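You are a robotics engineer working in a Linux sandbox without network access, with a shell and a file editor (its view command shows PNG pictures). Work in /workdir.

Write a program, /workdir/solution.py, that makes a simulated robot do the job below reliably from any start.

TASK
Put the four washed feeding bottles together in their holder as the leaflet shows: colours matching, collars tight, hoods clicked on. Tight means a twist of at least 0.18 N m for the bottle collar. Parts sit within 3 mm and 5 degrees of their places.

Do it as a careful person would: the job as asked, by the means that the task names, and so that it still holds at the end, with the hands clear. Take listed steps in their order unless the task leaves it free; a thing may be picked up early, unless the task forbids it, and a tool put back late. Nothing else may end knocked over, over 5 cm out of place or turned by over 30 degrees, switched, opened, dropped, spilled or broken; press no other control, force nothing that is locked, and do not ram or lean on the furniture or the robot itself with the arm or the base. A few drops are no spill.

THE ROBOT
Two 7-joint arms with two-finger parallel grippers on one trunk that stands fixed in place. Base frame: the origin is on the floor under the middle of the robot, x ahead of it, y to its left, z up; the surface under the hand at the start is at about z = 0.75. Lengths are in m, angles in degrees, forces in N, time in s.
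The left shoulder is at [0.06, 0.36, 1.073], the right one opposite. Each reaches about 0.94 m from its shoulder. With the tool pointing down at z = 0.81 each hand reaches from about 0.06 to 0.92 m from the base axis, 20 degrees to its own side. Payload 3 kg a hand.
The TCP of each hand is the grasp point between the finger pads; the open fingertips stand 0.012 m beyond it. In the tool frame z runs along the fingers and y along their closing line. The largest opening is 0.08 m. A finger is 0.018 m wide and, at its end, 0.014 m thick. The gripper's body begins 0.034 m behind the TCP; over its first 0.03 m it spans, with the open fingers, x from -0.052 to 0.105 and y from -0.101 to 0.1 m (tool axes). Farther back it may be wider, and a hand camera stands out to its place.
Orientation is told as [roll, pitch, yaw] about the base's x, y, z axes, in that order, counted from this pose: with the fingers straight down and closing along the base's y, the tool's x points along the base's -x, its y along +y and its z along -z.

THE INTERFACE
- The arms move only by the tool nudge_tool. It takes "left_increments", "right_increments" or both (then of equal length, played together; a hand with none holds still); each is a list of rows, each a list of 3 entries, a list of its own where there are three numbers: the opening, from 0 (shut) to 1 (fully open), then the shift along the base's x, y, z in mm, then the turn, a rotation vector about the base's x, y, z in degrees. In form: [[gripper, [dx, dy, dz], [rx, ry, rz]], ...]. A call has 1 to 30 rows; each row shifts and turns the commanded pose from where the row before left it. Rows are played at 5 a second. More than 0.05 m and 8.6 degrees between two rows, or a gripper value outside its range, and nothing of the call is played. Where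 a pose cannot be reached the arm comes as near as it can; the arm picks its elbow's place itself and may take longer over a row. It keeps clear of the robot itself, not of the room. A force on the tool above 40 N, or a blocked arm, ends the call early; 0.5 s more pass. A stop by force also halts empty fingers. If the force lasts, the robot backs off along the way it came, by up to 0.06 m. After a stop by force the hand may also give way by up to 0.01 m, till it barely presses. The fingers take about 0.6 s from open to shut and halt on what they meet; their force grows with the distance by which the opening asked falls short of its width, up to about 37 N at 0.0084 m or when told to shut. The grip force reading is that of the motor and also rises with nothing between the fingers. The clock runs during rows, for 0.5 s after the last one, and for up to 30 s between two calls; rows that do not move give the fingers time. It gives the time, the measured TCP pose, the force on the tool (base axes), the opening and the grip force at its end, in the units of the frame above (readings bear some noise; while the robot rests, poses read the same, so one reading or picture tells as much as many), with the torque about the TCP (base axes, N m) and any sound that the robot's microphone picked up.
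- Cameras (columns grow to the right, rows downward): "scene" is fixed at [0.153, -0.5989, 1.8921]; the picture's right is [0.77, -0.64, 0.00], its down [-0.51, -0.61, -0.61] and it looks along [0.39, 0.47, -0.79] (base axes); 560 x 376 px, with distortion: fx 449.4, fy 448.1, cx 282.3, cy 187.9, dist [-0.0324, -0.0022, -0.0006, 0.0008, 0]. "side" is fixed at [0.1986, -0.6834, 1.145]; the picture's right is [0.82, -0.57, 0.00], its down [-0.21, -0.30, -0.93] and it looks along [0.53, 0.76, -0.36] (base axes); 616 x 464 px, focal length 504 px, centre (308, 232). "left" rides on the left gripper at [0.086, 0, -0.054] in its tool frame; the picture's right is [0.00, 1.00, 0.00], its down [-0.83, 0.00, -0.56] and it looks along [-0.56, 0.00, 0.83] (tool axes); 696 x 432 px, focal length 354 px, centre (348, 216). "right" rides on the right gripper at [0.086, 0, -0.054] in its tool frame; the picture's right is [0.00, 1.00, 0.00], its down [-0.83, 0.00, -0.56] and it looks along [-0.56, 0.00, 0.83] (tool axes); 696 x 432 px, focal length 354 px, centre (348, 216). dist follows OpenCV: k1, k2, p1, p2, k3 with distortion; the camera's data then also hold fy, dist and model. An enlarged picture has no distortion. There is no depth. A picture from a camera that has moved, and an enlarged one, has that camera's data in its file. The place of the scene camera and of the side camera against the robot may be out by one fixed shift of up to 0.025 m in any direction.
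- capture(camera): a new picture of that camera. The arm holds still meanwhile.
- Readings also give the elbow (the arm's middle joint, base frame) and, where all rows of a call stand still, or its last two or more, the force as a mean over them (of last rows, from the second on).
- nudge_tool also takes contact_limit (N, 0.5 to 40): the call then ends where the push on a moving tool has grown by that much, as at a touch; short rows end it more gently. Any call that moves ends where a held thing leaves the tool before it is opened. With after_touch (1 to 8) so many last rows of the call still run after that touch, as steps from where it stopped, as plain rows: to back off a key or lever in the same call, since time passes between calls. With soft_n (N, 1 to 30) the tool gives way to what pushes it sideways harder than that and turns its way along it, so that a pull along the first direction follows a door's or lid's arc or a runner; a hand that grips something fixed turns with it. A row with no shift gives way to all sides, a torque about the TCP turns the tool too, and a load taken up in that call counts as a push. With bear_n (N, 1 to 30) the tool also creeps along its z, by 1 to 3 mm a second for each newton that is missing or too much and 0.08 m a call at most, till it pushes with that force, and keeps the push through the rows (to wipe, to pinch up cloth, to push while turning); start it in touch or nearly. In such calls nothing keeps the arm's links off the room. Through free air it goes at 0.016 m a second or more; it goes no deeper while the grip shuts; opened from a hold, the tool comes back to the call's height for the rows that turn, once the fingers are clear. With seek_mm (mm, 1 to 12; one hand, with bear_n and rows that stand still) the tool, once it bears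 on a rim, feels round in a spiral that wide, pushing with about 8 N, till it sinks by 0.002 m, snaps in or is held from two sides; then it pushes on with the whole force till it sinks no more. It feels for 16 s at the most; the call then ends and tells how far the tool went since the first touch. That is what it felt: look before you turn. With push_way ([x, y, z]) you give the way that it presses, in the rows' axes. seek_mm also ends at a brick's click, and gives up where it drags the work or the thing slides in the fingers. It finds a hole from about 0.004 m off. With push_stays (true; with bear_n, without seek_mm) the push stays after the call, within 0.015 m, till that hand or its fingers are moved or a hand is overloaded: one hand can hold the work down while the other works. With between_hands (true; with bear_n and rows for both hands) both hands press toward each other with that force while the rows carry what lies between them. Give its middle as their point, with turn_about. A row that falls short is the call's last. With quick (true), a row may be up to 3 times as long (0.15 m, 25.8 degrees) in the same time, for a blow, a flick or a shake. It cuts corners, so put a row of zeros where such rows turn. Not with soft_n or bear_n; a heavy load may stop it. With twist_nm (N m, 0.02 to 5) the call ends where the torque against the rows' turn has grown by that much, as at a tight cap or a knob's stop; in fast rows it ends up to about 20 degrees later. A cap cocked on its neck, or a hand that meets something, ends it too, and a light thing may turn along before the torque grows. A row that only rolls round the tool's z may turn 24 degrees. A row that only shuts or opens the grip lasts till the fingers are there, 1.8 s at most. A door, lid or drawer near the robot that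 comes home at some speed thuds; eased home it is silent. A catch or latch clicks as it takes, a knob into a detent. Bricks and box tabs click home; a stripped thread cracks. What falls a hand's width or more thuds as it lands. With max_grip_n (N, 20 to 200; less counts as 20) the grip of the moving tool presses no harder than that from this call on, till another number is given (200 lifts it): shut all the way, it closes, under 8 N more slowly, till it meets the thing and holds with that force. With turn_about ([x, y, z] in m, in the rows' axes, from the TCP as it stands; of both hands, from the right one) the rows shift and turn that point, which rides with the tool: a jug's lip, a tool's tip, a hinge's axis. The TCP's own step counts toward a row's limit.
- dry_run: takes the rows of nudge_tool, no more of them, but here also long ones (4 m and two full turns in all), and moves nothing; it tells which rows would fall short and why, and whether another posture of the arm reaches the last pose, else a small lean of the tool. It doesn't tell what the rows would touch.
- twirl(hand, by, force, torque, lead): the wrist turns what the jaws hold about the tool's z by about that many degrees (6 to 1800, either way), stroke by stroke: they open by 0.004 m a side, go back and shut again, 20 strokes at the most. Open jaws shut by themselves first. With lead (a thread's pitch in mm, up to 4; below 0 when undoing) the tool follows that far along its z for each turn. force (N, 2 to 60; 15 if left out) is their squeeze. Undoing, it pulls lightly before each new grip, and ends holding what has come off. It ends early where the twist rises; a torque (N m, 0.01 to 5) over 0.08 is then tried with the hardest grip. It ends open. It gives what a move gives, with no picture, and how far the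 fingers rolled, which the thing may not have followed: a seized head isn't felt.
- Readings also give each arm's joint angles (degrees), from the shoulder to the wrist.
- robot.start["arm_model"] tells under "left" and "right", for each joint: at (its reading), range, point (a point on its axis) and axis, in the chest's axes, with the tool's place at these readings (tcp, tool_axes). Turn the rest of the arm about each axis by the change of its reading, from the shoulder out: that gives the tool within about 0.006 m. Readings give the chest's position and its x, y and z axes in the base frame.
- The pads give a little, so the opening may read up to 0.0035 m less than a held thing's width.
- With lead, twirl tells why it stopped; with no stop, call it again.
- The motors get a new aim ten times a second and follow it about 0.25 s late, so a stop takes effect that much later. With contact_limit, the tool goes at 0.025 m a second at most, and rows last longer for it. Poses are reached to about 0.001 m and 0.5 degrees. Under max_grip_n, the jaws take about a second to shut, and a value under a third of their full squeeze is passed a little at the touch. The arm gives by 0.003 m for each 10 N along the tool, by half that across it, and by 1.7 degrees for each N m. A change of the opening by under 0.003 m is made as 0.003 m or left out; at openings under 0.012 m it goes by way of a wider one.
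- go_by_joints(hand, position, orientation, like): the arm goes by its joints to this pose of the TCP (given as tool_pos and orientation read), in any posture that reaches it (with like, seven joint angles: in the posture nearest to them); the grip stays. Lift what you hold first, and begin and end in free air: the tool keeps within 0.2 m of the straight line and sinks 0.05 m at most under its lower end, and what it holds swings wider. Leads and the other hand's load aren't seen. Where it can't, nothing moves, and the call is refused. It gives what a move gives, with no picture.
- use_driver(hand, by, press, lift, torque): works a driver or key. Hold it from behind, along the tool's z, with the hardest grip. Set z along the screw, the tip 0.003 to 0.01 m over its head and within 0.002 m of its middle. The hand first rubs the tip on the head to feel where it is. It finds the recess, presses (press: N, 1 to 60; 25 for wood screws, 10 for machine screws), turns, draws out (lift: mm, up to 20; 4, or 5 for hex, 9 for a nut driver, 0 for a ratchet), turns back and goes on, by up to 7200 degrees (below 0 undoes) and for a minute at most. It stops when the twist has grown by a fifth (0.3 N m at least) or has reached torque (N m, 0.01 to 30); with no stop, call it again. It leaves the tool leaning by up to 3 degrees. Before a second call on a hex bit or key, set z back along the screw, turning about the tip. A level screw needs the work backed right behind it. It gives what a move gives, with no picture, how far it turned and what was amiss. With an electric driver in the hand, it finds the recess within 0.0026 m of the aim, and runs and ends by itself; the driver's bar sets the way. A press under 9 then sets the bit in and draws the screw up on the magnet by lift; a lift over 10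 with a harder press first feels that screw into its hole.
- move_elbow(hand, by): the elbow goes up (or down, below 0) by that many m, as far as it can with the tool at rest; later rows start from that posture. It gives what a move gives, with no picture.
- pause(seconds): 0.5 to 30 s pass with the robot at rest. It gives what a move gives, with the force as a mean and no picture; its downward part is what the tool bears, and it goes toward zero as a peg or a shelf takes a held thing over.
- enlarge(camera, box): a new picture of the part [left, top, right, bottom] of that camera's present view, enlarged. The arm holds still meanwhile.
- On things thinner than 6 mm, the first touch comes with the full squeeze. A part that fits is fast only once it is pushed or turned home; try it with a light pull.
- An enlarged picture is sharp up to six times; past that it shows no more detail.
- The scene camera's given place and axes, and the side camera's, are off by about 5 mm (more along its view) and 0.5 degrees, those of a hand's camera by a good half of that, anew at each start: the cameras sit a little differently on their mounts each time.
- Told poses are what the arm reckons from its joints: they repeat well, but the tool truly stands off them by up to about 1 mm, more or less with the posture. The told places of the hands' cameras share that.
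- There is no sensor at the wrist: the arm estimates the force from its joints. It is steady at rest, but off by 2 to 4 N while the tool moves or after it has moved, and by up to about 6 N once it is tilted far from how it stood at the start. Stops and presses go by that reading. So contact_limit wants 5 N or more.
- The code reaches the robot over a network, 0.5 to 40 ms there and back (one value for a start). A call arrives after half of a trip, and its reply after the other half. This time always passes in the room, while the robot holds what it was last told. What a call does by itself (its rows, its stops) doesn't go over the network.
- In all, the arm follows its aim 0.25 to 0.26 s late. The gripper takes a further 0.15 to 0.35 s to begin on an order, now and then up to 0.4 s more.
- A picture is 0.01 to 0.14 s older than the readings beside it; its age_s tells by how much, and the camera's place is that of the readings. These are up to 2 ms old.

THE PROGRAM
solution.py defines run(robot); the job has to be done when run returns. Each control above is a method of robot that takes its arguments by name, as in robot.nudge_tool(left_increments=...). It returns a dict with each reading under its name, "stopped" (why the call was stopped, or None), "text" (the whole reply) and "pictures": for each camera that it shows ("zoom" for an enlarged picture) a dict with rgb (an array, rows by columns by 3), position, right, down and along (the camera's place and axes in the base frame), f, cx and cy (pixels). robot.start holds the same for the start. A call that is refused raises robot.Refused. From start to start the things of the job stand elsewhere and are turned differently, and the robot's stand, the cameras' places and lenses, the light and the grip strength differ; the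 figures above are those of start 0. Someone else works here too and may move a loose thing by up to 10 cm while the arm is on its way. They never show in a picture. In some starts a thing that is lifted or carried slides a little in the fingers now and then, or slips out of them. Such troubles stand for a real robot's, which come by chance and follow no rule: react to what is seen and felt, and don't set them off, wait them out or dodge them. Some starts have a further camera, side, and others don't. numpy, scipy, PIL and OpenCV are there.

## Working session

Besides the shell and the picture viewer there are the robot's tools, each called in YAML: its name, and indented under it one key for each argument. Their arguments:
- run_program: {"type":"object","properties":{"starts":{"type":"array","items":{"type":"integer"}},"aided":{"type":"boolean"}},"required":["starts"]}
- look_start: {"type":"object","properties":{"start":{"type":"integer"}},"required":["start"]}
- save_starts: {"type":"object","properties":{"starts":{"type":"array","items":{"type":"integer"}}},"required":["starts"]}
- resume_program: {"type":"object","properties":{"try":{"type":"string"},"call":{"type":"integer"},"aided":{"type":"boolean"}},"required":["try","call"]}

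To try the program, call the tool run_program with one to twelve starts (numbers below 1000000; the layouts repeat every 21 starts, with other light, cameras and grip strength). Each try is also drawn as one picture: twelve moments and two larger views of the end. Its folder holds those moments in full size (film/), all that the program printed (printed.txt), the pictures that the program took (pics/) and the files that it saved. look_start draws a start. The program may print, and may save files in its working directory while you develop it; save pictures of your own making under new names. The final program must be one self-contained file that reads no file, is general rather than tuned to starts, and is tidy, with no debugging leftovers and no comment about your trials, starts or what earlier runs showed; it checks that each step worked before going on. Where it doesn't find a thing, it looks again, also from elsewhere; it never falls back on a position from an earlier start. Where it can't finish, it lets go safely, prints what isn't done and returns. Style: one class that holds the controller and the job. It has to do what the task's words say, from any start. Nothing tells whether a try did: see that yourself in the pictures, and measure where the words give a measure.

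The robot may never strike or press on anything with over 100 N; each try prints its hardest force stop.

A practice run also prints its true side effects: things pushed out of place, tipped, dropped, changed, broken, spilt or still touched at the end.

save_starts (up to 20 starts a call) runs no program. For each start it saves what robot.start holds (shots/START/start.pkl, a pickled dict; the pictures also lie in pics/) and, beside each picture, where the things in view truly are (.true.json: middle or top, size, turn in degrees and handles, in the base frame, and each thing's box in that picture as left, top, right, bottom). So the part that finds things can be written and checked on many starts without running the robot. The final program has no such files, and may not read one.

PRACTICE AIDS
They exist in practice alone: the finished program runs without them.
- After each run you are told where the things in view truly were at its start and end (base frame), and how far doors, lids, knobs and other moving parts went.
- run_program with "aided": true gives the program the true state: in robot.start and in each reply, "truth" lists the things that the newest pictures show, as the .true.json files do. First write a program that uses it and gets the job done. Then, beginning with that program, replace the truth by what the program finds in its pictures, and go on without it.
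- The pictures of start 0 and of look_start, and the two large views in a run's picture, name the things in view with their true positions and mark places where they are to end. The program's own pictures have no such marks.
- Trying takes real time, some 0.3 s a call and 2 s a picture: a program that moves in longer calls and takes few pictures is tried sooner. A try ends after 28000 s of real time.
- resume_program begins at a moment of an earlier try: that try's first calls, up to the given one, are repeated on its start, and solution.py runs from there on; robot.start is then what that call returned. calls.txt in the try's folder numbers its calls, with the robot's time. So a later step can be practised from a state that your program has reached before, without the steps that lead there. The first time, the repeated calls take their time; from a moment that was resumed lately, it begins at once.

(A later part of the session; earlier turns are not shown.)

View /workdir/runs/046_start411/film.png

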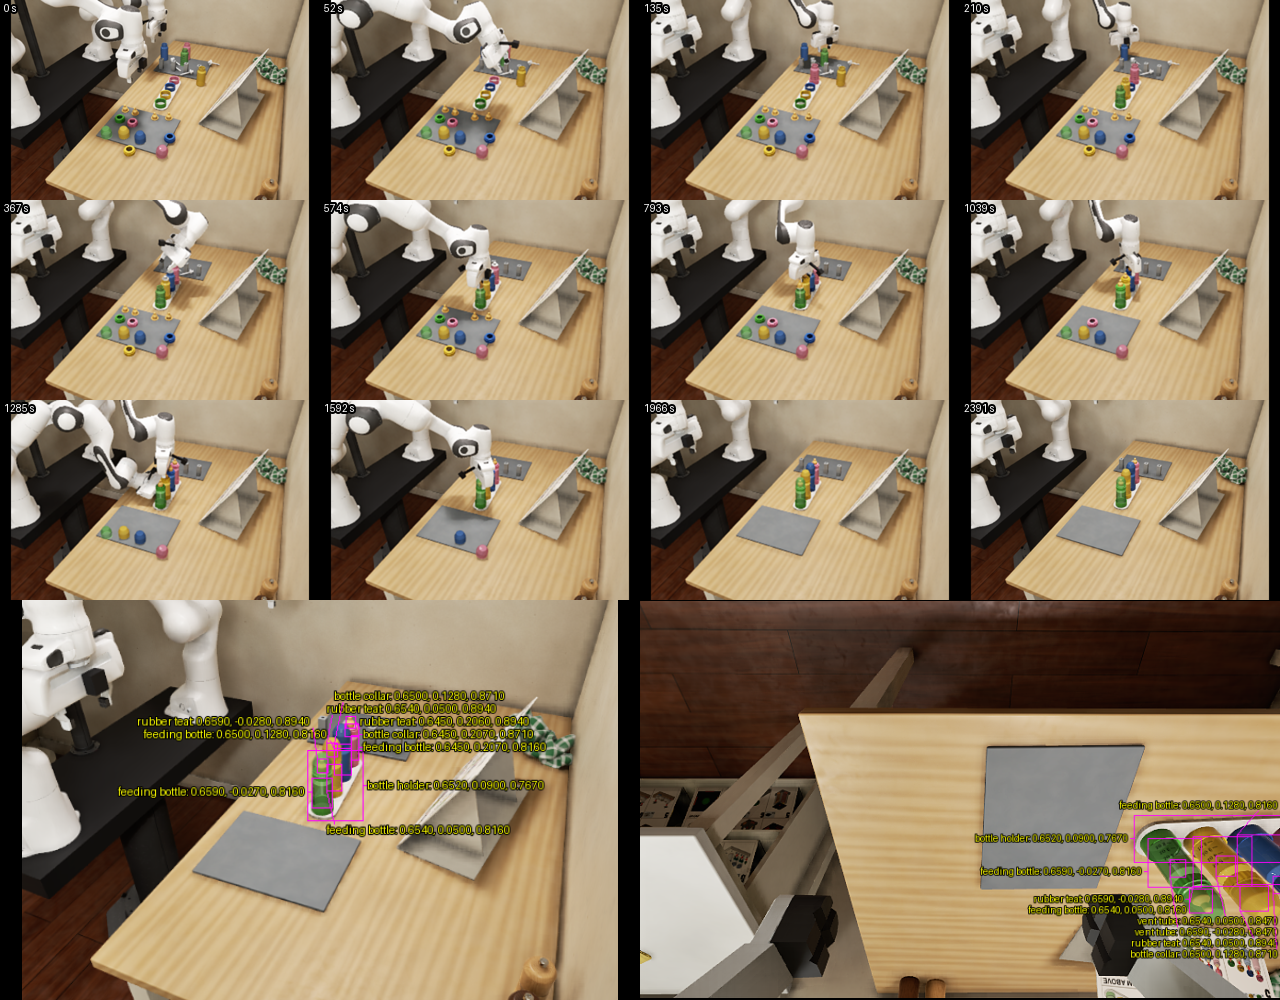

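```bash
cd /workdir; awk 'NR>=1 && NR<=3' runs/046_start411/calls.txt | cut -c1-300; grep -n "" runs/046_start411/calls.txt | awk -F: '{print}' | sed -n '980,1317p' | cut -c1-170 | awk 'NR%1==0' | head -200; ls runs/046_start411/pics | wc -l
```

```text
1 2.8 s nudge_tool
2 5.9 s nudge_tool
3 8.8 s nudge_tool
980:980 1737.9 s nudge_tool
981:981 1737.9 s capture
982:982 1740.0 s nudge_tool
983:983 1740.7 s nudge_tool
984:984 1740.7 s capture
985:985 1743.8 s nudge_tool
986:986 1744.5 s nudge_tool
987:987 1744.5 s capture
988:988 1747.7 s nudge_tool
989:989 1748.3 s nudge_tool
990:990 1748.3 s capture
991:991 1750.4 s nudge_tool
992:992 1751.1 s nudge_tool
993:993 1751.1 s capture
994:994 1756.9 s nudge_tool
995:995 1758.3 s go_by_joints
996:996 1759.2 s nudge_tool
997:997 1762.0 s nudge_tool
998:998 1762.7 s nudge_tool
999:999 1762.7 s capture
1000:1000 1764.7 s nudge_tool
1001:1001 1765.4 s nudge_tool
1002:1002 1765.4 s capture
1003:1003 1768.6 s nudge_tool
1004:1004 1769.3 s nudge_tool
1005:1005 1769.3 s capture
1006:1006 1772.4 s nudge_tool
1007:1007 1773.1 s nudge_tool
1008:1008 1773.1 s capture
1009:1009 1775.0 s nudge_tool
1010:1010 1775.7 s nudge_tool
1011:1011 1775.7 s capture
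1012:1012 1799.4 s nudge_tool
1013:1013 1801.0 s go_by_joints
1014:1014 1801.9 s nudge_tool
1015:1015 1804.7 s nudge_tool
1016:1016 1805.4 s nudge_tool
1017:1017 1805.4 s capture
1018:1018 1807.5 s nudge_tool
1019:1019 1808.2 s nudge_tool
1020:1020 1808.2 s capture
1021:1021 1811.3 s nudge_tool
1022:1022 1812.0 s nudge_tool
1023:1023 1812.0 s capture
1024:1024 1815.2 s nudge_tool
1025:1025 1815.9 s nudge_tool
1026:1026 1815.9 s capture
1027:1027 1818.0 s nudge_tool
1028:1028 1818.7 s nudge_tool
1029:1029 1818.7 s capture
1030:1030 1824.4 s nudge_tool
1031:1031 1825.8 s go_by_joints
1032:1032 1826.7 s nudge_tool
1033:1033 1828.8 s nudge_tool
1034:1034 1829.5 s nudge_tool
1035:1035 1829.5 s capture
1036:1036 1831.2 s nudge_tool
1037:1037 1831.9 s nudge_tool
1038:1038 1831.9 s capture
1039:1039 1835.0 s nudge_tool
1040:1040 1835.8 s nudge_tool
1041:1041 1835.8 s capture
1042:1042 1838.9 s nudge_tool
1043:1043 1839.6 s nudge_tool
1044:1044 1839.6 s capture
1045:1045 1841.9 s nudge_tool
1046:1046 1842.6 s nudge_tool
1047:1047 1842.6 s capture
1048:1048 1867.3 s nudge_tool
1049:1049 1868.6 s go_by_joints
1050:1050 1869.5 s nudge_tool
1051:1051 1871.8 s nudge_tool
1052:1052 1872.5 s nudge_tool
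1053:1053 1872.5 s capture
1054:1054 1874.0 s nudge_tool
1055:1055 1874.7 s nudge_tool
1056:1056 1874.7 s capture
1057:1057 1877.9 s nudge_tool
1058:1058 1878.6 s nudge_tool
1059:1059 1878.6 s capture
1060:1060 1882.5 s nudge_tool
1061:1061 1883.9 s nudge_tool
1062:1062 1883.9 s capture
1063:1063 1885.8 s nudge_tool
1064:1064 1886.5 s nudge_tool
1065:1065 1886.5 s capture
1066:1066 1892.2 s nudge_tool
1067:1067 1894.0 s go_by_joints
1068:1068 1894.9 s nudge_tool
1069:1069 1897.6 s nudge_tool
1070:1070 1898.3 s nudge_tool
1071:1071 1898.3 s capture
1072:1072 1900.6 s nudge_tool
1073:1073 1901.3 s nudge_tool
1074:1074 1901.3 s capture
1075:1075 1904.4 s nudge_tool
1076:1076 1905.1 s nudge_tool
1077:1077 1905.1 s capture
1078:1078 1908.2 s nudge_tool
1079:1079 1908.9 s nudge_tool
1080:1080 1908.9 s capture
1081:1081 1911.2 s nudge_tool
1082:1082 1911.9 s nudge_tool
1083:1083 1911.9 s capture
1084:1084 1938.3 s nudge_tool
1085:1085 1939.7 s go_by_joints
1086:1086 1940.6 s nudge_tool
1087:1087 1943.4 s nudge_tool
1088:1088 1944.1 s nudge_tool
1089:1089 1944.1 s capture
1090:1090 1945.7 s nudge_tool
1091:1091 1946.4 s nudge_tool
1092:1092 1946.4 s capture
1093:1093 1949.5 s nudge_tool
1094:1094 1950.2 s nudge_tool
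1095:1095 1950.2 s capture
1096:1096 1953.5 s nudge_tool
1097:1097 1954.2 s nudge_tool
1098:1098 1954.2 s capture
1099:1099 1957.1 s nudge_tool
1100:1100 1957.8 s nudge_tool
1101:1101 1957.8 s capture
1102:1102 1963.5 s nudge_tool
1103:1103 1964.8 s go_by_joints
1104:1104 1965.7 s nudge_tool
1105:1105 1968.0 s nudge_tool
1106:1106 1968.7 s nudge_tool
1107:1107 1968.7 s capture
1108:1108 1971.6 s nudge_tool
1109:1109 1972.3 s nudge_tool
1110:1110 1972.3 s capture
1111:1111 1976.2 s nudge_tool
1112:1112 1976.9 s nudge_tool
1113:1113 1976.9 s capture
1114:1114 1980.2 s nudge_tool
1115:1115 1980.9 s nudge_tool
1116:1116 1980.9 s capture
1117:1117 1983.2 s nudge_tool
1118:1118 1983.9 s nudge_tool
1119:1119 1983.9 s capture
1120:1120 2005.3 s dry_run
1121:1121 2008.6 s nudge_tool
1122:1122 2008.6 s dry_run
1123:1123 2010.8 s nudge_tool
1124:1124 2011.7 s nudge_tool
1125:1125 2012.4 s nudge_tool
1126:1126 2012.4 s capture
1127:1127 2014.0 s nudge_tool
1128:1128 2016.3 s nudge_tool
1129:1129 2017.2 s nudge_tool
1130:1130 2019.9 s nudge_tool
1131:1131 2021.6 s nudge_tool
1132:1132 2023.1 s nudge_tool
1133:1133 2023.8 s nudge_tool
1134:1134 2023.8 s capture
1135:1135 2024.0 s dry_run
1136:1136 2026.3 s nudge_tool
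1137:1137 2026.3 s dry_run
1138:1138 2028.7 s nudge_tool
1139:1139 2029.6 s nudge_tool
1140:1140 2030.3 s nudge_tool
1141:1141 2030.3 s capture
1142:1142 2032.8 s nudge_tool
1143:1143 2033.7 s nudge_tool
1144:1144 2037.4 s nudge_tool
1145:1145 2038.5 s nudge_tool
1146:1146 2041.0 s nudge_tool
1147:1147 2043.5 s nudge_tool
1148:1148 2046.0 s nudge_tool
1149:1149 2048.1 s nudge_tool
1150:1150 2049.4 s nudge_tool
1151:1151 2050.9 s nudge_tool
1152:1152 2052.4 s nudge_tool
1153:1153 2053.1 s nudge_tool
1154:1154 2053.1 s capture
1155:1155 2060.1 s nudge_tool
1156:1156 2061.6 s go_by_joints
1157:1157 2062.5 s nudge_tool
1158:1158 2065.5 s nudge_tool
1159:1159 2066.2 s nudge_tool
1160:1160 2066.2 s capture
1161:1161 2068.7 s nudge_tool
1162:1162 2069.4 s nudge_tool
1163:1163 2069.4 s capture
1164:1164 2072.6 s nudge_tool
1165:1165 2073.3 s nudge_tool
1166:1166 2073.3 s capture
1167:1167 2076.5 s nudge_tool
1168:1168 2077.2 s nudge_tool
1169:1169 2077.2 s capture
1170:1170 2079.5 s nudge_tool
1171:1171 2080.2 s nudge_tool
1172:1172 2080.2 s capture
1173:1173 2085.9 s nudge_tool
1174:1174 2087.4 s go_by_joints
1175:1175 2088.3 s nudge_tool
1176:1176 2090.2 s nudge_tool
1177:1177 2090.9 s nudge_tool
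1178:1178 2090.9 s capture
1179:1179 2092.8 s nudge_tool
434
```

```bash
cd /workdir; cat src/d_job.py
```

```text
# ---- the controller

# Camera places of the survey, counted from the holder's middle: ahead, to the hand's side, tool yaw and pitch.
TOUR = [(-.14, .16, 0, 22), (-.14, .38, 0, 22), (.03, .28, 90, 22), (.19, .38, 180, 30), (.17, .14, 180, 30)]
STILL = [0, 0, 0], [0, 0, 0]
TIGHT = .18                                 # the least twist of a collar, in N m
TRIES = 10                                  # so many goes without progress, and the job is given up


class BottleAssembly:
    """Puts the feeding bottles together. A step that fails raises RuntimeError; the table is then surveyed anew."""

    def __init__(self, robot):
        self.robot, self.state = robot, robot.start
        self.arms = {hand: make_arm(robot.start, hand) for hand in SIDE}
        self.lenses = {hand: Record(gain=np.ones(3), shift=np.zeros(3), twist=np.zeros(3)) for hand in SIDE}
        self.asked = {hand: robot.start[hand + '_gripper_width'] for hand in SIDE}
        self.held = dict.fromkeys(SIDE)     # a part with its place in the tool frame
        self.level = set()                  # hands in the posture for holding a bottle from the side
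        self.mounted = {colour: [] for colour in COLOURS}
        self.screwed, self.tight, self.clicked = set(), set(), set()
        self.slid = np.zeros((2, 3))        # how far the hands have slid and turned the holder
        self.stacks, self.loose, self.fixtures, self.blocks, self.floor = {}, [], [], [], None
        self.holes, self.failed, self.heard, self.tours = [], [], '', 0

    # ---- moving

    def call(self, control, **arguments):
        self.state = getattr(self.robot, control)(**arguments)
        self.heard += str(self.state.get('heard') or '')
        return self.state['stopped']

    def pose(self, hand):
        R = Rotation.from_euler('xyz', self.state[hand + '_orientation'], degrees=True).as_matrix() @ DOWNWARD
        return np.array(self.state[hand + '_tool_pos']), R

    def rows(self, hand, steps):
        opening = float(np.clip(self.asked[hand] / .08, 0, 1))
        return {hand + '_increments': [[opening, [*map(float, shift)], [*map(float, twist)]] for shift, twist in steps]}

    def play(self, hand, steps, **options):
        """Play steps of a shift (mm) and a turn (degrees); gives the reason if they were stopped."""
        for first in range(0, len(steps), 30):
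            stopped = self.call('nudge_tool', **self.rows(hand, steps[first:first + 30]), **options)
            if stopped:
                return stopped

    def steps(self, hand, poses, length, angle=8):
        """Steps of at most this length and angle that lead the hand from pose to pose, with a halt at each."""
        steps = []
        for start, end in zip([self.pose(hand), *poses], poses):
            p, R = glide(self.arms[hand], start, end, 100)
            count = 99 * max(np.linalg.norm(p[1:] - p[:-1], axis=1).max() / length, angle_between(R[1:], R[:-1]).max() / angle)
            p, R = glide(self.arms[hand], start, end, int(count) + 2)
            steps += [*zip(np.diff(p, axis=0) / MM, np.degrees(rotvec(R[1:] @ R[:-1].swapaxes(1, 2)))), STILL]
        return steps

    def reaches(self, hand, poses):
        return 'every row is in reach' in self.robot.dry_run(**self.rows(hand, self.steps(hand, poses, .2, 30)))['text']

    def move(self, hand, *poses, length=.04, **options):
        """Go straight from pose to pose; tells whether the last was reached without touching anything."""
        for _ in range(3):
            stopped = self.play(hand, self.steps(hand, poses, length), **options)
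            if not (stopped and 'left the tool' in stopped and self.held[hand]):
                break
            self.check_held(hand, self.look(hand))
            poses = poses[-1:] if len(poses) == 1 else self.route(hand, *poses[-1])
        if stopped and not options:
            raise RuntimeError(f'the {hand} hand was {stopped}')
        return not stopped

    def settle(self, hand, p, R):
        """Take out what is left between a pose and the hand, unless the arm can't get there."""
        self.move(hand, (p, R))
        now = self.pose(hand)
        if np.linalg.norm(now[0] - p) > 3 * MM or angle_between(now[1], R) > 2:
            self.failed.append((hand, p, R))
            raise RuntimeError(f'the {hand} hand does not reach {p.round(3)}')

    def route(self, hand, p, R):
        """Poses that lead up, across and down to a pose, as low as things allow."""
        start, hold = self.pose(hand), self.held[hand]
        balls = np.vstack([hand_balls(hold.grip.width if hold else self.asked[hand], hold), wrist_balls()])
        for height in [*np.arange(min(start[0][2], p[2]), 1.14, .02), 1.05]:
            corners = [(at_height(place[:2], max(place[2], height)), axes) for place, axes in (start, (p, R))]
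            centres = placed(balls, *glide(self.arms[hand], *corners, 40))
            if clearance(centres, balls[:, 3], self.things()).min() > .02 and centres[..., 2].min() > MAT + .03:
                break
        return corners + [(p, R)]

    def travel(self, hand, p, R):
        self.move(hand, *self.route(hand, p, R))
        self.settle(hand, p, R)

    def rise(self, hand, by):
        p, R = self.pose(hand)
        self.move(hand, (p + by * UP, R), length=.02)

    def grip(self, hand, opening):
        """Ask for an opening and wait for it; gives the width that the fingers have then."""
        self.asked[hand] = opening
        for _ in range(4):
            if not self.play(hand, [STILL] * 3) and self.state[hand + '_gripper_width'] > opening - 1.5 * MM:
                break
        return self.state[hand + '_gripper_width']

    def change_posture(self, hand, p, R, seed=None):
        """Go by the joints to a pose; tells whether the arm found a way there."""
        joints = np.degrees(inverse(self.arms[hand], p[None], R[None], seed)[0][0])
        orientation = Rotation.from_matrix(R @ DOWNWARD).as_euler('xyz', degrees=True)
        with suppress(self.robot.Refused):
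            if self.call('go_by_joints', hand=hand, position=p.tolist(), orientation=orientation.tolist(), like=joints.tolist()):
                raise RuntimeError(f'the {hand} arm was {self.state["stopped"]}')
            return True

    def line_up(self, hand, p, R):
        """Go high over a pose, in a posture from which the arm comes down to it; tells whether that worked."""
        arm, tops = self.arms[hand], at_height(np.tile(p[:2], (4, 1)), np.linspace(1.08, p[2] + .12, 4)[:, None])
        route = self.route(hand, at_height(p[:2], p[2] + .2), R)
        if self.reaches(hand, route):
            self.move(hand, *route)
            posture = np.radians(self.state[hand + '_joint angles']) + np.eye(7)[0] * arm.side * bearing(arm, p)
            now, best = (strain(arm, p[None], R[None], self.things(), seed)[0] for seed in (posture, None))
            if now <= best + 1 and self.reaches(hand, [(p, R)]):
                return True
        else:
            place, axes = self.pose(hand)
            routes = [self.route(hand, at_height((place + share * (p - place))[:2], max(place[2], 1.08)), axes) for share in (.6, 0)]
            self.move(hand, *routes[0 if self.reaches(hand, routes[0]) else 1])
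        top = tops[inverse(arm, tops, np.tile(R, (4, 1, 1)))[1].argmax()]
        if not self.change_posture(hand, top, R):
            self.park(hand)
            if not self.change_posture(hand, top, R):
                return False
        return self.reaches(hand, [(p, R)])

    def twisted(self, hand, angle=35):
        """Whether the upper arm has rolled or turned inward so far that the elbow may swing out."""
        turned, _, rolled = self.state[hand + '_joint angles'][:3]
        return abs(rolled) > angle or turned > 60

    def park(self, hand):
        """Take the hand out of the way, with the arm in its plain posture."""
        p, R, now = PARK * [1, SIDE[hand], 1], tool_axes(0), self.pose(hand)
        high = at_height(now[0][:2], max(now[0][2], 1.07))
        self.asked[hand] = .08 if not self.held[hand] else self.asked[hand]
        if hand in self.level or self.twisted(hand):
            self.move(hand, (high, now[1]), (high - .06 * now[1][:, 2] * [1, 1, 0] * (hand in self.level), now[1]))
            self.change_posture(hand, p, R)
            self.level.discard(hand)
        for way in [(high, now[1]), (p, R)], [(p, R)]:      # a stretched arm may not get as high as asked
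            if np.linalg.norm(self.pose(hand)[0] - p) > .01:
                self.move(hand, *way)
        if self.twisted(hand, 8):
            self.change_posture(hand, p, R)

    def give_turn(self, hand):
        """Leave the table to this hand."""
        self.park(OTHER[hand])
        if hand in self.level or self.twisted(hand):
            self.park(hand)

    # ---- seeing

    def look(self, hand):
        self.play(hand, [STILL])
        picture = self.robot.capture(camera=hand)['pictures'][hand]
        return make_view(picture, self.lenses[hand], self.pose(hand), self.state[hand + '_gripper_width'])

    def view_from(self, hand, eye, yaw, pitch):
        """Take a picture with the camera at this place, or as near to it as the arm reaches."""
        arm, R = self.arms[hand], tool_axes(yaw, pitch)
        places = eye - R @ CAMERA - np.outer(np.arange(0, .3, .02), heading(bearing(arm, eye)))
        reached = inverse(arm, places, np.tile(R, (len(places), 1, 1)))[1]
        self.move(hand, (places[reached.argmax()], R))
        return self.look(hand)

    def rings(self):
        return [stack[0] for stack in self.stacks.values()]

    def centre(self):
        return np.mean([ring.p for ring in self.rings()], 0)

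    def things(self):
        return self.loose + self.fixtures + sum(self.stacks.values(), []) + ([holder_base(self.rings())] if self.stacks else [])

    def locate_holder(self, views):
        """Find the rings, or the bottles that stand in them; tells whether that worked."""
        masks, area = [view.clear for view in views], (self.centre(), .25) if self.stacks else ((.65, .03), (.3, .4))
        row = row_of_rings([search('bottle' if self.mounted[colour] else 'ring', colour, views, masks, *area) for colour in COLOURS])
        if row is not None:
            self.stacks = {colour: stack_up(make_part('ring', colour, foot), self.mounted[colour])
                           for colour, foot in zip(COLOURS, row)}
        return row is not None

    def find_holder(self):
        views = []
        self.park('right')
        self.park('left')
        for x, y in (.5, .05), (.6, -.05), (.6, .2), (.42, 0):
            views.append(self.view_from('left', np.array([x, y, 1.2]), 0, 12))
            calibrate(views)
            if self.locate_holder(views):
                return
        raise RuntimeError('the holder is not to be seen')

    def tour(self):
        """Pictures of the table from both hands, each time from somewhat different places."""
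        views, random = [], np.random.default_rng(self.tours)
        for hand in sorted(SIDE, key=lambda hand: -self.pose(hand)[0][0]):
            self.give_turn(hand)
            self.rise(hand, max(1.05 - self.pose(hand)[0][2], 0))
            for ahead, aside, yaw, pitch in TOUR:
                eye = at_height(self.centre()[:2] + [ahead, aside * SIDE[hand]], 1.12)
                eye += random.uniform([-.05, -.06, 0], [.02, .07, .08]) * (self.tours > 0)
                views.append(self.view_from(hand, eye, -SIDE[hand] * yaw, pitch))
            if not self.tours:
                calibrate(views[-len(TOUR):])
        self.tours += 1
        return views

    def wanted(self):
        """Kind and colour of each part that is neither mounted nor known to lie on the table."""
        wanted = [(kind, TINTS.get(kind, colour)) for kind in ('bottle', 'collar', 'hood', 'teat', 'tube')
                  for colour in COLOURS if kind not in self.mounted[colour]]
        for part in self.loose:
            wanted.remove((part.kind, part.colour))
        return wanted

    def locate_parts(self, views, kinds, thorough):
        """Search the table and the tops of the bottles for wanted parts. Of rival sightings the clearest counts."""
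        known, wanted, found = self.things(), self.wanted(), []
        masks = [unexplained(view, known) for view in views]
        for kind, colour in sorted({pair for pair in wanted if pair[0] in kinds}):
            tilts = TILTS[kind] if thorough or kind == 'tube' else [0]
            found += search(kind, colour, views, masks, self.centre() + [.02, 0, 0], (.32, .57), tilts,
                            wanted.count((kind, colour)) + 1, known)
            perches = [self.seat(kind, place).p for place in self.places_for(kind, colour) if self.tours > 1]
            perches += [at_height(block.p[:2], BLOCK_TOP - .06) for block in self.blocks if kind == 'tube']
            found += search_perched(kind, colour, views, [view.clear for view in views], perches)
        found = [part for part in found if part.score > .45]
        for part in found:
            fit([[part]], views, known, 4 * MM, (9, 9, 9, 20, 20, 20))
        for part in sorted(found, key=lambda part: -part.quality * part.score * (1 if part.a[2] > .9 else .7)):
            if (part.kind, part.colour) in self.wanted() and not any(overlap(part, other) for other in self.loose):
                if part.quality < .5:
                    refine(part, views, self.things(), 4 * MM, (9, 9, 9, 20, 20, 20))
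                if part.quality > (.27 if thorough or part.score > .8 else .38):
                    self.loose.append(part)

    def locate_fixtures(self, views):
        """The leaflet, the drying blocks, and bounds for the hands on both sides of the table."""
        centre = self.centre()
        walls = [make_box(centre + [0, side * .72, .5], np.eye(3), (1, .1, .5)) for side in (1, -1)]
        self.fixtures = [find_leaflet(views, centre), *walls]
        self.holes += find_holes(views, [unexplained(view, self.things()) for view in views], centre, (.3, .5))
        standing = [part.p[:2] for part in self.loose if part.kind == 'tube' and part.a[2] > .95]
        self.blocks = row_of_blocks(self.holes + standing)
        self.fixtures += self.blocks

    def is_gone(self, colour, views):
        """Whether the last part that was mounted in this place neither shows nor is covered by the next."""
        cover = self.seat(STEPS[len(self.mounted[colour])], colour)
        found, = search_perched(cover.kind, cover.colour, views, [view.clear for view in views], [cover.p])
        return found.score < .62 and not shows(self.stacks[colour][-1], views, self.things())

    def survey(self):
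        """Look over the whole table and work out where everything is."""
        def holder_shows():
            parts = sum(self.stacks.values(), [])
            fit([parts], views, self.things(), 8 * MM, (9, 9, .02, .02, .02, 4), lenses=lenses)
            return max(part.quality for part in parts) > .3

        if not self.stacks:
< truncated lines 276-553 >
... < .025:
                self.play(hand, [STILL] * 6, bear_n=7, push_way=[0, 0, -1], **feeling)
        return self.pose(hand)[0][2] - p[2] < 4 * MM

    def check_seated(self, hand, part, colour):
        view = self.look(hand)
        self.follow_stack(hand, colour, view)
        refine(part, [view], self.things(), 3 * MM, (2, 2, 2, 4, 4, 4))
        if part.quality < (.38 if part.kind == 'teat' else .27) or not self.sits_right(part, colour):
            raise RuntimeError(f'the {part.kind} does not sit right on the {colour} place')

    def press_home(self, hand):
        """Push the held hood down till it clicks; tells whether it did."""
        self.grip(hand, 0)
        for force in 22, 26, 30:
            if 'snap' not in self.heard:
                self.play(hand, [STILL] * 10, bear_n=force, push_way=[0, 0, -1])
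        self.play(hand, [STILL] * 8, bear_n=1, push_way=[0, 0, -1])
        return 'snap' in self.heard

    def mount(self, kind):
        """Bring the easiest part of this kind to its place, or else one to where it can be taken better.
        A part that is perched on a place of its own comes first."""
        parts = [part for part in self.loose if part.kind == kind]
        places = [colour for colour in COLOURS if kind not in self.mounted[colour]]
        things, weak = self.things(), seating_costs(kind)
        for part, colour in product(parts, places):
            off = middle(part) - middle(self.seat(kind, colour))
            if part.colour == TINTS.get(kind, colour) and np.linalg.norm(off[:2]) < .03:
                if kind == 'hood' and np.linalg.norm(off) < .012:       # lifting it would lift its bottle, so it is only pressed
                    hand, hold = self.close_on(part, self.hold_costs(part) + weak)
                    self.loose = without(self.loose, [part])
                    return self.leave(hand, hold.grip, kind, colour)
                parts, places, things = [part], [colour], without(self.things(), [part])
        seats = [(colour, self.hold_costs(self.seat(kind, colour), things) + weak) for colour in places]
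        parts = [(part, self.hold_costs(part)) for part in parts]
        plans = [[(np.min(first + last), np.min(first), part, colour, first, last)
                  for (part, first), (colour, last) in zip(parts, order)] for order in permutations(seats)
                 if all(part.colour == TINTS.get(kind, colour) for (part, _), (colour, _) in zip(parts, order))]
        if not parts:
            raise RuntimeError(f'a {kind} is not to be seen')
        plan = min(plans, key=lambda plan: sum(min(job[0], 30) for job in plan))
        cost, _, part, colour, first, last = min(plan, key=lambda job: job[:2])
        if first.min() == np.inf:
            return self.make_way(part)
        detour = self.resting_place(part, first, last) if cost > 10 else (np.inf,)
        if cost < detour[0]:
            self.insert(self.take(part, first + last), colour)
        else:
            self.shift(part, *detour)

    def make_way(self, part):
        """Move another part away that keeps the hands from this one."""
        nearest = sorted(self.loose, key=lambda other: np.linalg.norm(other.p - part.p))
        other = next(other for k, other in enumerate(nearest)
                     if self.hold_costs(part, without(self.things(), nearest[k + 1:])).min() == np.inf)
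        if other is part:
            raise RuntimeError(f'the {part.colour} {part.kind} is out of reach')
        self.put_aside(other, make_box(part.p, np.eye(3), (.35, .2, .1)))

    def clear_holder(self):
        """Move the parts away from the holder that could no longer be taken once the bottles stand in it."""
        for part in [part for part in self.loose if part.kind != 'bottle' and gap_to(work_room(self.rings()), part.p) < .05]:
            stacks = sum([stack_up(ring, STEPS[:STEPS.index(part.kind) + 1]) for ring in self.rings()], [])
            if self.hold_costs(part, self.fixtures + stacks).min() > self.hold_costs(part).min() + 8:
                self.put_aside(part)

    def put_aside(self, part, *avoid):
        """Move a part out of the hands' way."""
        self.shift(part, *self.resting_place(part, self.hold_costs(part), avoid=[work_room(self.rings()), *avoid]))

    def shift(self, part, cost, rest, costs):
        """Move a part to a resting place on the table."""
        if cost == np.inf:
            raise RuntimeError(f'there is no way to move the {part.colour} {part.kind}')
        self.set_down(self.take(part, costs), rest)

    # ---- the collars

    def make_room(self):
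        """Slide the empty holder a little if both hands could not otherwise work on each bottle."""
        move = holder_shift(self.arms, self.rings(), self.loose, self.fixtures, self.floor, self.slid)
        if move is None or not np.any(move):
            return
        ring, centre, (shift, twist) = self.rings()[1], self.centre(), move
        hand, hold = self.close_on(ring, self.hold_costs(ring))
        p, R = self.pose(hand)
        for _ in range(3):
            if self.move(hand, (centre + shift + turn(twist) @ (p - centre), turn(twist) @ R), length=3 * MM, contact_limit=12):
                break
        twist = rotvec(self.pose(hand)[1] @ R.T) * UP
        shift_parts(self.rings(), (self.pose(hand)[0] - p) * [1, 1, 0], twist, p)
        self.square_rings()
        self.slid += self.centre() - centre, twist
        self.let_go(hand, hold.grip.clear)
        self.follow_stack(hand, ring.colour, self.look(hand))

    def over_collar(self, hand, colour, R):
        """Look at a bottle from above and put the open fingers round its collar; gives the place of the TCP."""
        self.asked[hand] = .08
        self.travel(hand, at_height(self.stacks[colour][1].p[:2], PLATE + COLLAR_GRIP + HOVER), R)
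        p = at_height(self.follow_stack(hand, colour, self.look(hand))[:2], PLATE + COLLAR_GRIP)
        self.asked[hand] = GRIPS['collar'][0].clear
        for _ in range(2):
            self.settle(hand, p + .035 * UP, R)
        if self.descend(hand, p, R) > 3 * MM:
            self.rise(hand, HOVER)
            raise RuntimeError(f'something is in the way at the {colour} collar')
        return p

    def run_down(self, colour):
        """Screw a collar down its thread, till it goes no lower and the bottle turns with it."""
        foot, grip = self.stacks[colour][1].p, GRIPS['collar'][0]
        hand = min(SIDE, key=lambda hand: np.linalg.norm(foot - self.arms[hand].point[1]))
        R = tool_axes(np.degrees(bearing(self.arms[hand], foot) + SIDE[hand] * self.arms[hand].limits[6].mean()) + 127)
        self.give_turn(hand)
        p = self.over_collar(hand, colour, R) + MM * UP
        for stroke in range(6):
            self.move(hand, (p, R))
            self.grip(hand, 0)
            self.play(hand, [STILL] * 4, bear_n=6)
            high = self.pose(hand)[0][2]
            self.play(hand, [([0, 0, 0], [0, 0, -8.4])] * 30, bear_n=6)
            sunk, p = high - self.pose(hand)[0][2], at_height(self.pose(hand)[0][:2], p[2])
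            self.play(hand, [([0, 0, 2], [0, 0, 0])])
            self.grip(hand, grip.clear)
            self.move(hand, (p, self.pose(hand)[1]))
            if stroke > 1 and sunk < 1.2 * MM:
                break
        self.let_go(hand, grip.clear)
        collar = self.stacks[colour][-1]
        collar.p = at_height(collar.p[:2], PLATE + SEATS['collar'])
        self.screwed.add(colour)

    def clear_front(self):
        """Move the parts away that stand where a hand has to go to hold a bottle from the side."""
        for part in [part for part in self.loose if gap_to(work_room(self.rings()), part.p) < .05]:
            if any(stance(self.arms, self.stacks, colour, self.fixtures + [part], self.floor)[0] >
                   stance(self.arms, self.stacks, colour, self.fixtures, self.floor)[0] + 1
                   for colour in COLOURS if colour not in self.tight):
                self.put_aside(part)

    def twist(self, hand):
        """Turn the gripped collar against the other hand till both feel it tight; tells whether they did."""
        def torques():
            return np.array([self.state[hand + '_torque'][2], -self.state[OTHER[hand] + '_torque'][2]])

        self.play(hand, [STILL] * 5)
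        before, firm = torques(), 0
        for _ in range(12):
            if self.play(hand, [([0, 0, 0], [0, 0, -1])] * 2 + [STILL] * 3):
                return False
            felt = torques() - before
            firm += felt.mean() > 2 * TIGHT and felt.min() > 1.4 * TIGHT
            if firm == 4:
                return True
        return False

    def hold_still(self, hand, colour, angle):
        """Grip a bottle from the side, with the hand along this heading."""
        p, R = (column[0] for column in side_poses(self.stacks[colour], np.array([angle])))
        behind = p - .06 * R[:, 2] * [1, 1, 0]
        if hand not in self.level:
            self.park(OTHER[hand])
            self.park(hand)
            self.level.add(hand)
            if not self.change_posture(hand, at_height(behind[:2], 1.07), R, SIDE_POSTURE):
                raise RuntimeError(f'the {hand} arm finds no way to the {colour} bottle')
        self.move(hand, *self.route(hand, behind + .13 * UP, R))
        self.follow_stack(hand, colour, self.look(hand))
        p = side_poses(self.stacks[colour], np.array([angle]))[0][0]
        self.asked[hand] = .066
        self.settle(hand, p + .125 * UP, R)
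        if self.descend(hand, p, R, 5 * MM) > 4 * MM or not fits(GRIPS['bottle'][0], self.grip(hand, 0)):
            raise RuntimeError(f'the {hand} hand missed the {colour} bottle')

    def tighten(self):
        """Tighten the easiest collar that is left, with one hand holding its bottle still."""
        stances = {colour: stance(self.arms, self.stacks, colour, self.loose + self.fixtures, self.floor)
                   for colour in COLOURS if colour not in self.tight}
        colour = min(stances, key=lambda colour: stances[colour][0] - 2 * (stances[colour][1] in self.level))
        _, steady, angle = stances[colour]
        if steady is None:
            raise RuntimeError(f'there is no room to hold the {colour} bottle')
        self.hold_still(steady, colour, angle)
        hand, R = OTHER[steady], tool_axes(angle + 192)
        self.move(hand, (at_height(self.stacks[colour][1].p[:2], 1.06), R))
        p = self.over_collar(hand, colour, R)
        for _ in range(4):
            self.move(hand, (p, R))
            self.grip(hand, 0)
            if self.twist(hand):
                self.tight.add(colour)
            self.grip(hand, GRIPS['collar'][0].clear)
            if colour in self.tight:
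                break
        self.free_hands()
        self.park(hand)
        if colour not in self.tight:
            self.screwed.discard(colour)
            raise RuntimeError(f'the {colour} collar did not get tight')

    def free_hands(self):
        """Open both hands and lift them clear, the one on the collar first."""
        for hand in sorted(SIDE, key=lambda hand: hand in self.level):
            height = self.pose(hand)[0][2]
            if not self.held[hand] and height < .94:
                self.grip(hand, min(self.state[hand + '_gripper_width'] + .012, .08) if self.asked[hand] < .05 else self.asked[hand])
                self.rise(hand, (.95 if hand in self.level else 1.06) - height)

    # ---- the job

    def left_to_do(self):
        """The steps that are not done, in the leaflet's order."""
        steps = []
        for kind in STEPS:
            steps += [(kind, colour) for colour in COLOURS if kind not in self.mounted[colour]]
            if kind == 'collar':
                steps += [('tightening', colour) for colour in COLOURS if colour not in self.tight]
        return steps

    def next_step(self):
        step, self.heard = self.left_to_do()[0][0], ''
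        unscrewed = [colour for colour in COLOURS if 'collar' in self.mounted[colour] and colour not in self.screwed]
        if step != 'tightening' or unscrewed:
            for hand in list(self.level):
                self.park(OTHER[hand])
                self.park(hand)
        if unscrewed:
            self.run_down(unscrewed[0])
        elif step == 'tightening':
            if not self.level:
                self.clear_front()
            self.tighten()
        else:
            self.mount(step)
        if 'thud' in self.heard:
            raise RuntimeError('something has fallen')

    def put_down(self, hand):
        """Get rid of the held part, on a free place of the table or else where it was taken from."""
        (p, R), hold = self.pose(hand), self.held[hand]
        first, holds = np.full((2, len(HOLDS[hold.kind])), np.inf), HOLDS[hold.kind]
        first[list(SIDE).index(hand), np.argmax([(other.grip is hold.grip) * (2 + other.a @ hold.a) for other in holds])] = 0
        rest = self.resting_place(make_part(hold.kind, hold.colour, p + R @ hold.p, R @ hold.a), first)[1]
        with suppress(RuntimeError):
            if rest:
                self.set_down(hand, rest)
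        if self.held[hand]:
            self.line_up(hand, *hold.origin)
            self.settle(hand, hold.origin[0] + .03 * UP, hold.origin[1])
            self.descend(hand, *hold.origin)
            self.let_go(hand, hold.grip.clear)

    def let_go_safely(self):
        """Put down whatever is held, and take the hands out of the way."""
        self.free_hands()
        for hand in SIDE:
            if self.held[hand]:
                self.put_down(hand)
        for hand in sorted(SIDE, key=lambda hand: hand in self.level):
            self.park(hand)

    def get_bearings(self):
        """Find out how things stand, at the start and after a setback."""
        self.let_go_safely()
        self.survey()
        if self.wanted() and self.tours == 1:
            self.survey()
        if not any(self.mounted.values()):
            self.make_room()
            self.clear_holder()

    def run(self):
        tries, known, troubles = [], False, (RuntimeError, ValueError, self.robot.Refused)
        while self.left_to_do() and tries.count(self.left_to_do()) < TRIES:
            tries.append(self.left_to_do())
            for arm in self.arms.values():
                arm.bend = BENDS[tries.count(tries[-1]) > 4]
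            try:
                if not known:
                    self.get_bearings()
                known = True
                self.next_step()
            except troubles as trouble:
                print('Setback:', trouble)
                known = False
        try:
            self.let_go_safely()
        except troubles as trouble:
            print('The hands could not be cleared:', trouble)
        left = ', '.join(f'{step} ({colour})' for step, colour in self.left_to_do())
        print(f'Not done: {left}' if left else 'All four bottles are put together.')


def run(robot):
    BottleAssembly(robot).run()
```

```bash
cd /workdir; sed -n 274,420p src/d_job.py
```

```text
        if not self.stacks:
            self.find_holder()
        views, lenses = self.tour(), list(self.lenses.values())
        if not (holder_shows() or self.locate_holder(views) and holder_shows()):
            self.stacks = {}
            raise RuntimeError('the holder is not where it was')
        for colour, stack in self.stacks.items():
            if self.mounted[colour] and colour not in self.screwed and self.is_gone(colour, views):
                del stack[-1], self.mounted[colour][-1]
        self.loose = [part for part in self.loose if shows(part, views, self.things())]
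        fit([[part] for part in self.loose], views, self.things(), 0, (3, 3, 1, 2, 2, 2), lenses=lenses)
        self.loose = [part for part in self.loose if part.quality > .35]
        for kinds, thorough in (['bottle'], False), (STEPS, False), (STEPS, True):
            self.locate_fixtures(views)
            self.locate_parts(views, kinds, thorough)
            fit([[part] for part in self.loose + self.rings()], views, self.things(), 0, (3, 3, 1, 2, 2, 2), lenses=lenses)
        self.locate_fixtures(views)
        self.floor = map_floor(views, [unexplained(view, self.things()) for view in views], self.centre())
        self.square_rings()
        for part in self.loose:
            for colour in self.places_for(part.kind, part.colour):
                if self.sits_right(part, colour) and (part.kind != 'hood' or colour in self.clicked):
                    self.count_in(part, colour)

    def square_rings(self):
        """Set the rings upright on the plate again, in one evenly spaced row."""
        centre, way = self.centre(), unit((self.rings()[-1].p - self.rings()[0].p) * [1, 1, 0])
        for k, ring in enumerate(self.rings()):
            ring.p, ring.a = at_height((centre + (k - 1.5) * RING_PITCH * way)[:2], PLATE), UP

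    def fit_holder(self, view, around=(), reach=0., doubt=1):
        """A copy of the stacks, fitted to the view as one body, and how well each of their parts shows."""
        stacks = deepcopy(self.stacks)
        parts = sum(stacks.values(), [])
        fit([parts], [view], [*self.loose, *self.fixtures, *around], reach, (doubt, doubt, .02, .02, .02, doubt / 2))
        return stacks, [part.quality for part in parts]

    def follow_stack(self, hand, colour, view, around=()):
        """Fit the holder as a whole, then one bottle in its ring with all that is mounted on it; gives its foot.
        The holder counts as moved only if that place shows. Where none of it shows, the other hand looks for it."""
        (kept, stayed), (shifted, moved) = self.fit_holder(view, around), self.fit_holder(view, around, 3 * MM, 9)
        if max(stayed + moved) < .17 and max(self.fit_holder(self.look(OTHER[hand]))[1]) < .3:
            raise RuntimeError('the holder is not where it was')
        self.stacks = shifted if sum(moved) > 1.1 * sum(stayed) + .2 and max(part.quality for part in shifted[colour]) > .17 else kept
        ring, *parts = self.stacks[colour]
        if parts:
            fit([parts], [view], self.things() + list(around), 0, (2, 2, .02, .02, .02, .02))
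        return (parts or [ring])[0].p

    def check_held(self, hand, view):
        """Measure how the part sits in the hand; gives it in the base frame."""
        (p, R), hold = view.tool, self.held[hand]
        part = fit_held(hold, view)
        unfelt = self.state[hand + '_grasp_force'] < 2 and part.quality < .45
        if unfelt or not fits(hold.grip, view.opening):
            self.held[hand] = None
            raise RuntimeError(f'the {hold.kind} is not in the {hand} hand')
        if part.quality > .25:
            hold.p, hold.a = (part.p - p) @ R, part.a @ R
        return make_part(hold.kind, hold.colour, p + R @ hold.p, R @ hold.a)

    # ---- planning

    def options(self, hand, holds, goal, things, R=DOWNWARD):
        """Tool poses among these things at which the holds meet the goal, and their costs."""
        own = [goal] + [part for stack in self.stacks.values() for part in stack
                        if np.linalg.norm((stack[0].p - goal.p)[:2]) < .02]
        p, R, cost = approaches(self.arms[hand], holds, goal, without(things, own), own, self.floor, R)
        for failed_hand, place, axes in self.failed:
            near = np.linalg.norm((p - place)[..., :2], axis=2) < .02
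            cost += 4 * (failed_hand == hand) * near * (np.sum(R * axes, (2, 3)) > 1 + 2 * np.cos(np.radians(40)))
        return p, R, cost

    def hold_costs(self, goal, things=None):
        """For each hand and each way to hold the part: what it costs to be at the goal."""
        return np.array([self.options(hand, HOLDS[goal.kind], goal, things or self.things())[2].min(1) for hand in SIDE])

    def seat(self, kind, colour):
        """The part as it is to be let go on a bottle or in its ring."""
        foot = self.stacks[colour][kind != 'bottle'].p
        return make_part(kind, TINTS.get(kind, colour), at_height(foot[:2], PLATE + SEATS[kind] + THREAD * (kind == 'collar')))

    def places_for(self, kind, colour):
        """The colours of the places that are ready for such a part."""
        return [place for place in COLOURS if len(self.mounted[place]) == STEPS.index(kind) and TINTS.get(kind, place) == colour]

    def sits_right(self, part, colour):
        return np.linalg.norm(part.p - self.seat(part.kind, colour).p) < 4 * MM and tilt_of(part.a) < 6

    def count_in(self, part, colour):
        """Note that a loose part has become mounted."""
        self.loose = without(self.loose, [part])
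        self.stacks[colour].append(self.seat(part.kind, colour))
        self.mounted[colour].append(part.kind)

    def resting_place(self, part, first, last=0., avoid=()):
        """A place on the table that the part can be moved to and on from: the cost of both moves, the part as it
        rests there, and the hold costs of the first move. first and last are those where it is and has to go."""
        things = without(self.things(), [part]) + list(avoid)
        shape, best = SHAPES[part.kind], (np.inf, None, None)
        for spot in free_spots(self.floor, things, np.array([.5, self.centre()[1], TABLE]), np.hypot(shape.radius, shape.height / 2)):
            toward = bearing(self.arms['left' if spot[1] > self.centre()[1] - .05 else 'right'], spot) + np.pi
            rests = [(LYING[part.kind], toward + angle) for angle in (0, .9, -.9)]
            for tilt, angle in rests if part.kind == 'tube' else [(0, 0)] + rests * int(part.a[2] < .5):
                rest = resting(part, spot, tilt, angle)
                there = self.hold_costs(rest)
                total = np.min(first + there) + np.min(there + last) + 2 * (tilt > 0)
                if total < best[0]:
                    best = total, rest, first + there
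            if best[0] < np.min(first) + 10:
                break
        return best

    # ---- handling

    def hover(self, hand, hold, goal, lift, look):
        """Bring the hand over the best pose for the goal, look, and follow until it is there; gives that pose.
        look takes a view and gives the goal as it is then known."""
        for attempt in range(4):
            now = self.pose(hand)
            p, R, cost = (column[0] for column in self.options(hand, [hold], goal, self.things(), now[1] if attempt else DOWNWARD))
            turned, shifted = angle_between(R, now[1]), np.linalg.norm(p + lift * UP - now[0], axis=1)
            if attempt and turned[0] < 4 and shifted[0] < 3 * MM:
                return p[0], R[0]
            cost += turned / 200 + .7 * attempt * (np.arange(len(R)) > 0)
            for best in np.argsort(cost)[:np.sum(cost < np.inf)]:
                if attempt and turned[best] < 6 and shifted[best] < .012:
                    return p[best], R[best]
                plain = tilt_of(-R[best][:, 2]) < 20 or attempt and turned[best] < 10
                if (plain and self.reaches(hand, self.route(hand, p[best] + lift * UP, R[best]) + [(p[best], R[best])])
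                        or self.line_up(hand, p[best], R[best])):
                    break
                self.failed.append((hand, p[best], R[best]))
            else:
                self.failed.append((hand, *now))
                raise RuntimeError(f'the {hand} hand has no room at the {goal.colour} {goal.kind}')
            self.travel(hand, p[best] + lift * UP, R[best])
            goal = look(self.look(hand))
        raise RuntimeError(f'the {goal.colour} {goal.kind} does not keep its place')

    def descend(self, hand, p, R, length=3 * MM):
        """Go down gently to a pose; gives how far above it the hand touched something.
        The force reading may jump by itself, so a touch counts once it comes again at the same height."""
        above = np.inf
        for _ in range(3):
            reached = self.move(hand, (p, R), length=length, contact_limit=7)
```

```bash
cd /workdir; sed -n 420,556p src/d_job.py; grep -n "hood" src/c_planning.py src/a_geometry.py src/b_vision.py
```

```text
            reached = self.move(hand, (p, R), length=length, contact_limit=7)
            before, above = above, self.pose(hand)[0][2] - p[2]
            if reached or not 2.5 * MM < above < before - 2 * MM:
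                break
        return above

    def reach_down(self, hand, p, R, part):
        """Go down to a grip on the part; tells whether the hand got there.
        Where it lands on something, it edges toward where it has more room."""
        steps = 2 * MM * heading(np.radians(np.arange(0, 360, 20)))
        for _ in range(3):
            if self.descend(hand, p + .03 * UP, R, .01) < 4 * MM:
                self.settle(hand, p + .03 * UP, R)
                if self.descend(hand, p, R) < 2.5 * MM:
                    return True
            room = leeway(self.pose(hand)[0] + steps, np.tile(R, (len(steps), 1, 1)), self.asked[hand],
                          without(self.things(), [part]), [part], self.floor, (-4 * MM, 0))
            p = p + steps[room.argmax()]
            self.move(hand, (at_height(p[:2], self.pose(hand)[0][2] + 6 * MM), R))
        return False

    def close_on(self, part, costs):
        """Look closely at a part, come down on it and grip it by the cheapest hand and hold; gives those."""
        def look(view):
            refine(part, [view], self.things(), 5 * MM, (6, 6, .7, 5, 5, 5))
            if part.quality < (.17 if part.kind == 'tube' else .3):
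                self.failed.append((hand, *view.tool))
                raise RuntimeError(f'the {part.colour} {part.kind} is not where it was')
            return part

        row, column = np.unravel_index(costs.argmin(), costs.shape)
        hand, hold = list(SIDE)[row], HOLDS[part.kind][column]
        self.give_turn(hand)
        self.asked[hand] = .08
        p, R = self.hover(hand, hold, part, HOVER, look)
        self.asked[hand] = hold.grip.clear
        self.move(hand, (p + HOVER * UP, R))
        if self.reach_down(hand, p, R, part):
            if hold.grip is KNOB and part.a[2] < .5:
                self.slide_home(hand, part)
            if fits(hold.grip, self.grip(hand, hold.grip.ask)):
                return hand, hold
        self.failed.append((hand, p, R))
        self.let_go(hand, hold.grip.clear)
        raise RuntimeError(f'the {hand} hand missed the {part.colour} {part.kind}')

    def slide_home(self, hand, tube):
        """Push the loose fingers along the knob of a lying tube, till they have met its flange and moved it a little."""
        self.grip(hand, KNOB.width + 5 * MM)
        (p, R), way = self.pose(hand), -unit(tube.a * [1, 1, 0])
        self.move(hand, (p + 7 * MM * way, R), length=2 * MM, contact_limit=7)
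        tube.p = tube.p + way * max((self.pose(hand)[0] - p) @ way - 2 * MM, 0)

    def let_go(self, hand, opening):
        self.held[hand] = None
        self.grip(hand, opening)
        self.rise(hand, HOVER)
        self.grip(hand, .08)

    def take(self, part, costs):
        """Pick a part up; gives the hand that holds it."""
        hand, hold = self.close_on(part, costs)
        p, R = self.pose(hand)
        base, a = squared(hold.grip, (part.p - p) @ R, part.a @ R)
        self.held[hand] = Record(**vars(hold) | dict(colour=part.colour, origin=(p, R), p=base, a=a))
        self.loose = without(self.loose, [part])
        self.rise(hand, HOVER)
        self.check_held(hand, self.look(hand))
        return hand

    def set_down(self, hand, rest):
        """Put the held part on the table."""
        def look(view):
            self.check_held(hand, view)
            return rest

        grip = self.held[hand].grip
        p, R = self.hover(hand, self.held[hand], rest, .03, look)
        self.settle(hand, p + .02 * UP, R)
        self.descend(hand, p, R)
        self.loose.append(rest)
        self.let_go(hand, grip.clear)

    def insert(self, hand, colour):
        """Put the held part in its place on a bottle or in its ring."""
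        def look(view):
            self.follow_stack(hand, colour, view, [self.check_held(hand, view)])
            if kind == 'collar' and self.stacks[colour][-1].quality < .17:
                self.failed.append((hand, *view.tool))
                raise RuntimeError(f'the teat does not show on the {colour} bottle')
            return self.seat(kind, colour)

        kind, grip = self.held[hand].kind, self.held[hand].grip
        top = max(part.p[2] + SHAPES[part.kind].height for part in self.stacks[colour])
        lift = top - self.seat(kind, colour).p[2] + .015
        for _ in range(3):
            p, R = self.hover(hand, self.held[hand], self.seat(kind, colour), lift, look)
            for _ in range(2):
                self.settle(hand, p + (lift - .008) * UP, R)
            if self.lower_in(hand, p, R):
                break
            self.rise(hand, p[2] + lift - self.pose(hand)[0][2])
        else:
            self.failed.append((hand, p, R))
            raise RuntimeError(f'the {kind} does not go onto the {colour} place')
        self.leave(hand, grip, kind, colour)

    def leave(self, hand, grip, kind, colour):
        """Let go of a part in its place, a hood once it is pressed home, and check that it sits there."""
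        if kind == 'hood' and self.press_home(hand):
            self.clicked.add(colour)
        part = self.seat(kind, colour)
        self.loose.append(part)
        self.let_go(hand, grip.clear)
        self.check_seated(hand, part, colour)
        if kind == 'hood' and colour not in self.clicked:
            raise RuntimeError(f'the {colour} hood did not click')
        self.count_in(part, colour)

    def lower_in(self, hand, p, R):
        """Lower the held part into its place; tells whether it may be let go."""
        hold = self.held[hand]
        if hold.kind == 'teat':             # a squeezed teat is too narrow for the tube's knob, so the grip is eased
            if self.descend(hand, p + .012 * UP, R) > 3 * MM:
                return False
            self.held[hand] = None
            self.grip(hand, hold.grip.width + MM)
            self.descend(hand, p, R)
            return True
        above = self.descend(hand, p, R)
        if hold.kind == 'tube':             # its stem is in the bottle by then, and its cone guides it home
            return above < .015
        for feeling in {}, {'seek_mm': 3}:
            if 3 * MM < self.pose(hand)[0][2] - p[2] < .025:
                self.play(hand, [STILL] * 6, bear_n=7, push_way=[0, 0, -1], **feeling)
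        return self.pose(hand)[0][2] - p[2] < 4 * MM

src/c_planning.py:3:STEPS = ('bottle', 'tube', 'teat', 'collar', 'hood')
src/c_planning.py:4:SEATS = {'bottle': 0, 'tube': .046, 'teat': .115, 'collar': .101, 'hood': .1145}     # heights above the ring's foot
src/c_planning.py:25:         'hood': [make_grip(8, 0, 27, 48.6, 46.5)]}
src/c_planning.py:41:    if kind in ('collar', 'hood'):          # by the pads' corners, for a part at arm's length
src/b_vision.py:21:    'hood': [(22.5, 0), (24.3, 0), (24.3, 27), (16.3, 44.8), (13.2, 46.7), (0, 46.7), (0, 45), (15, 44), (22.5, 27)],
src/b_vision.py:24:         'hood': [0, 15, 90, 115, 180]}
src/b_vision.py:25:LYING = {'bottle': 90, 'tube': 78, 'teat': 112, 'collar': 90, 'hood': 90}
```

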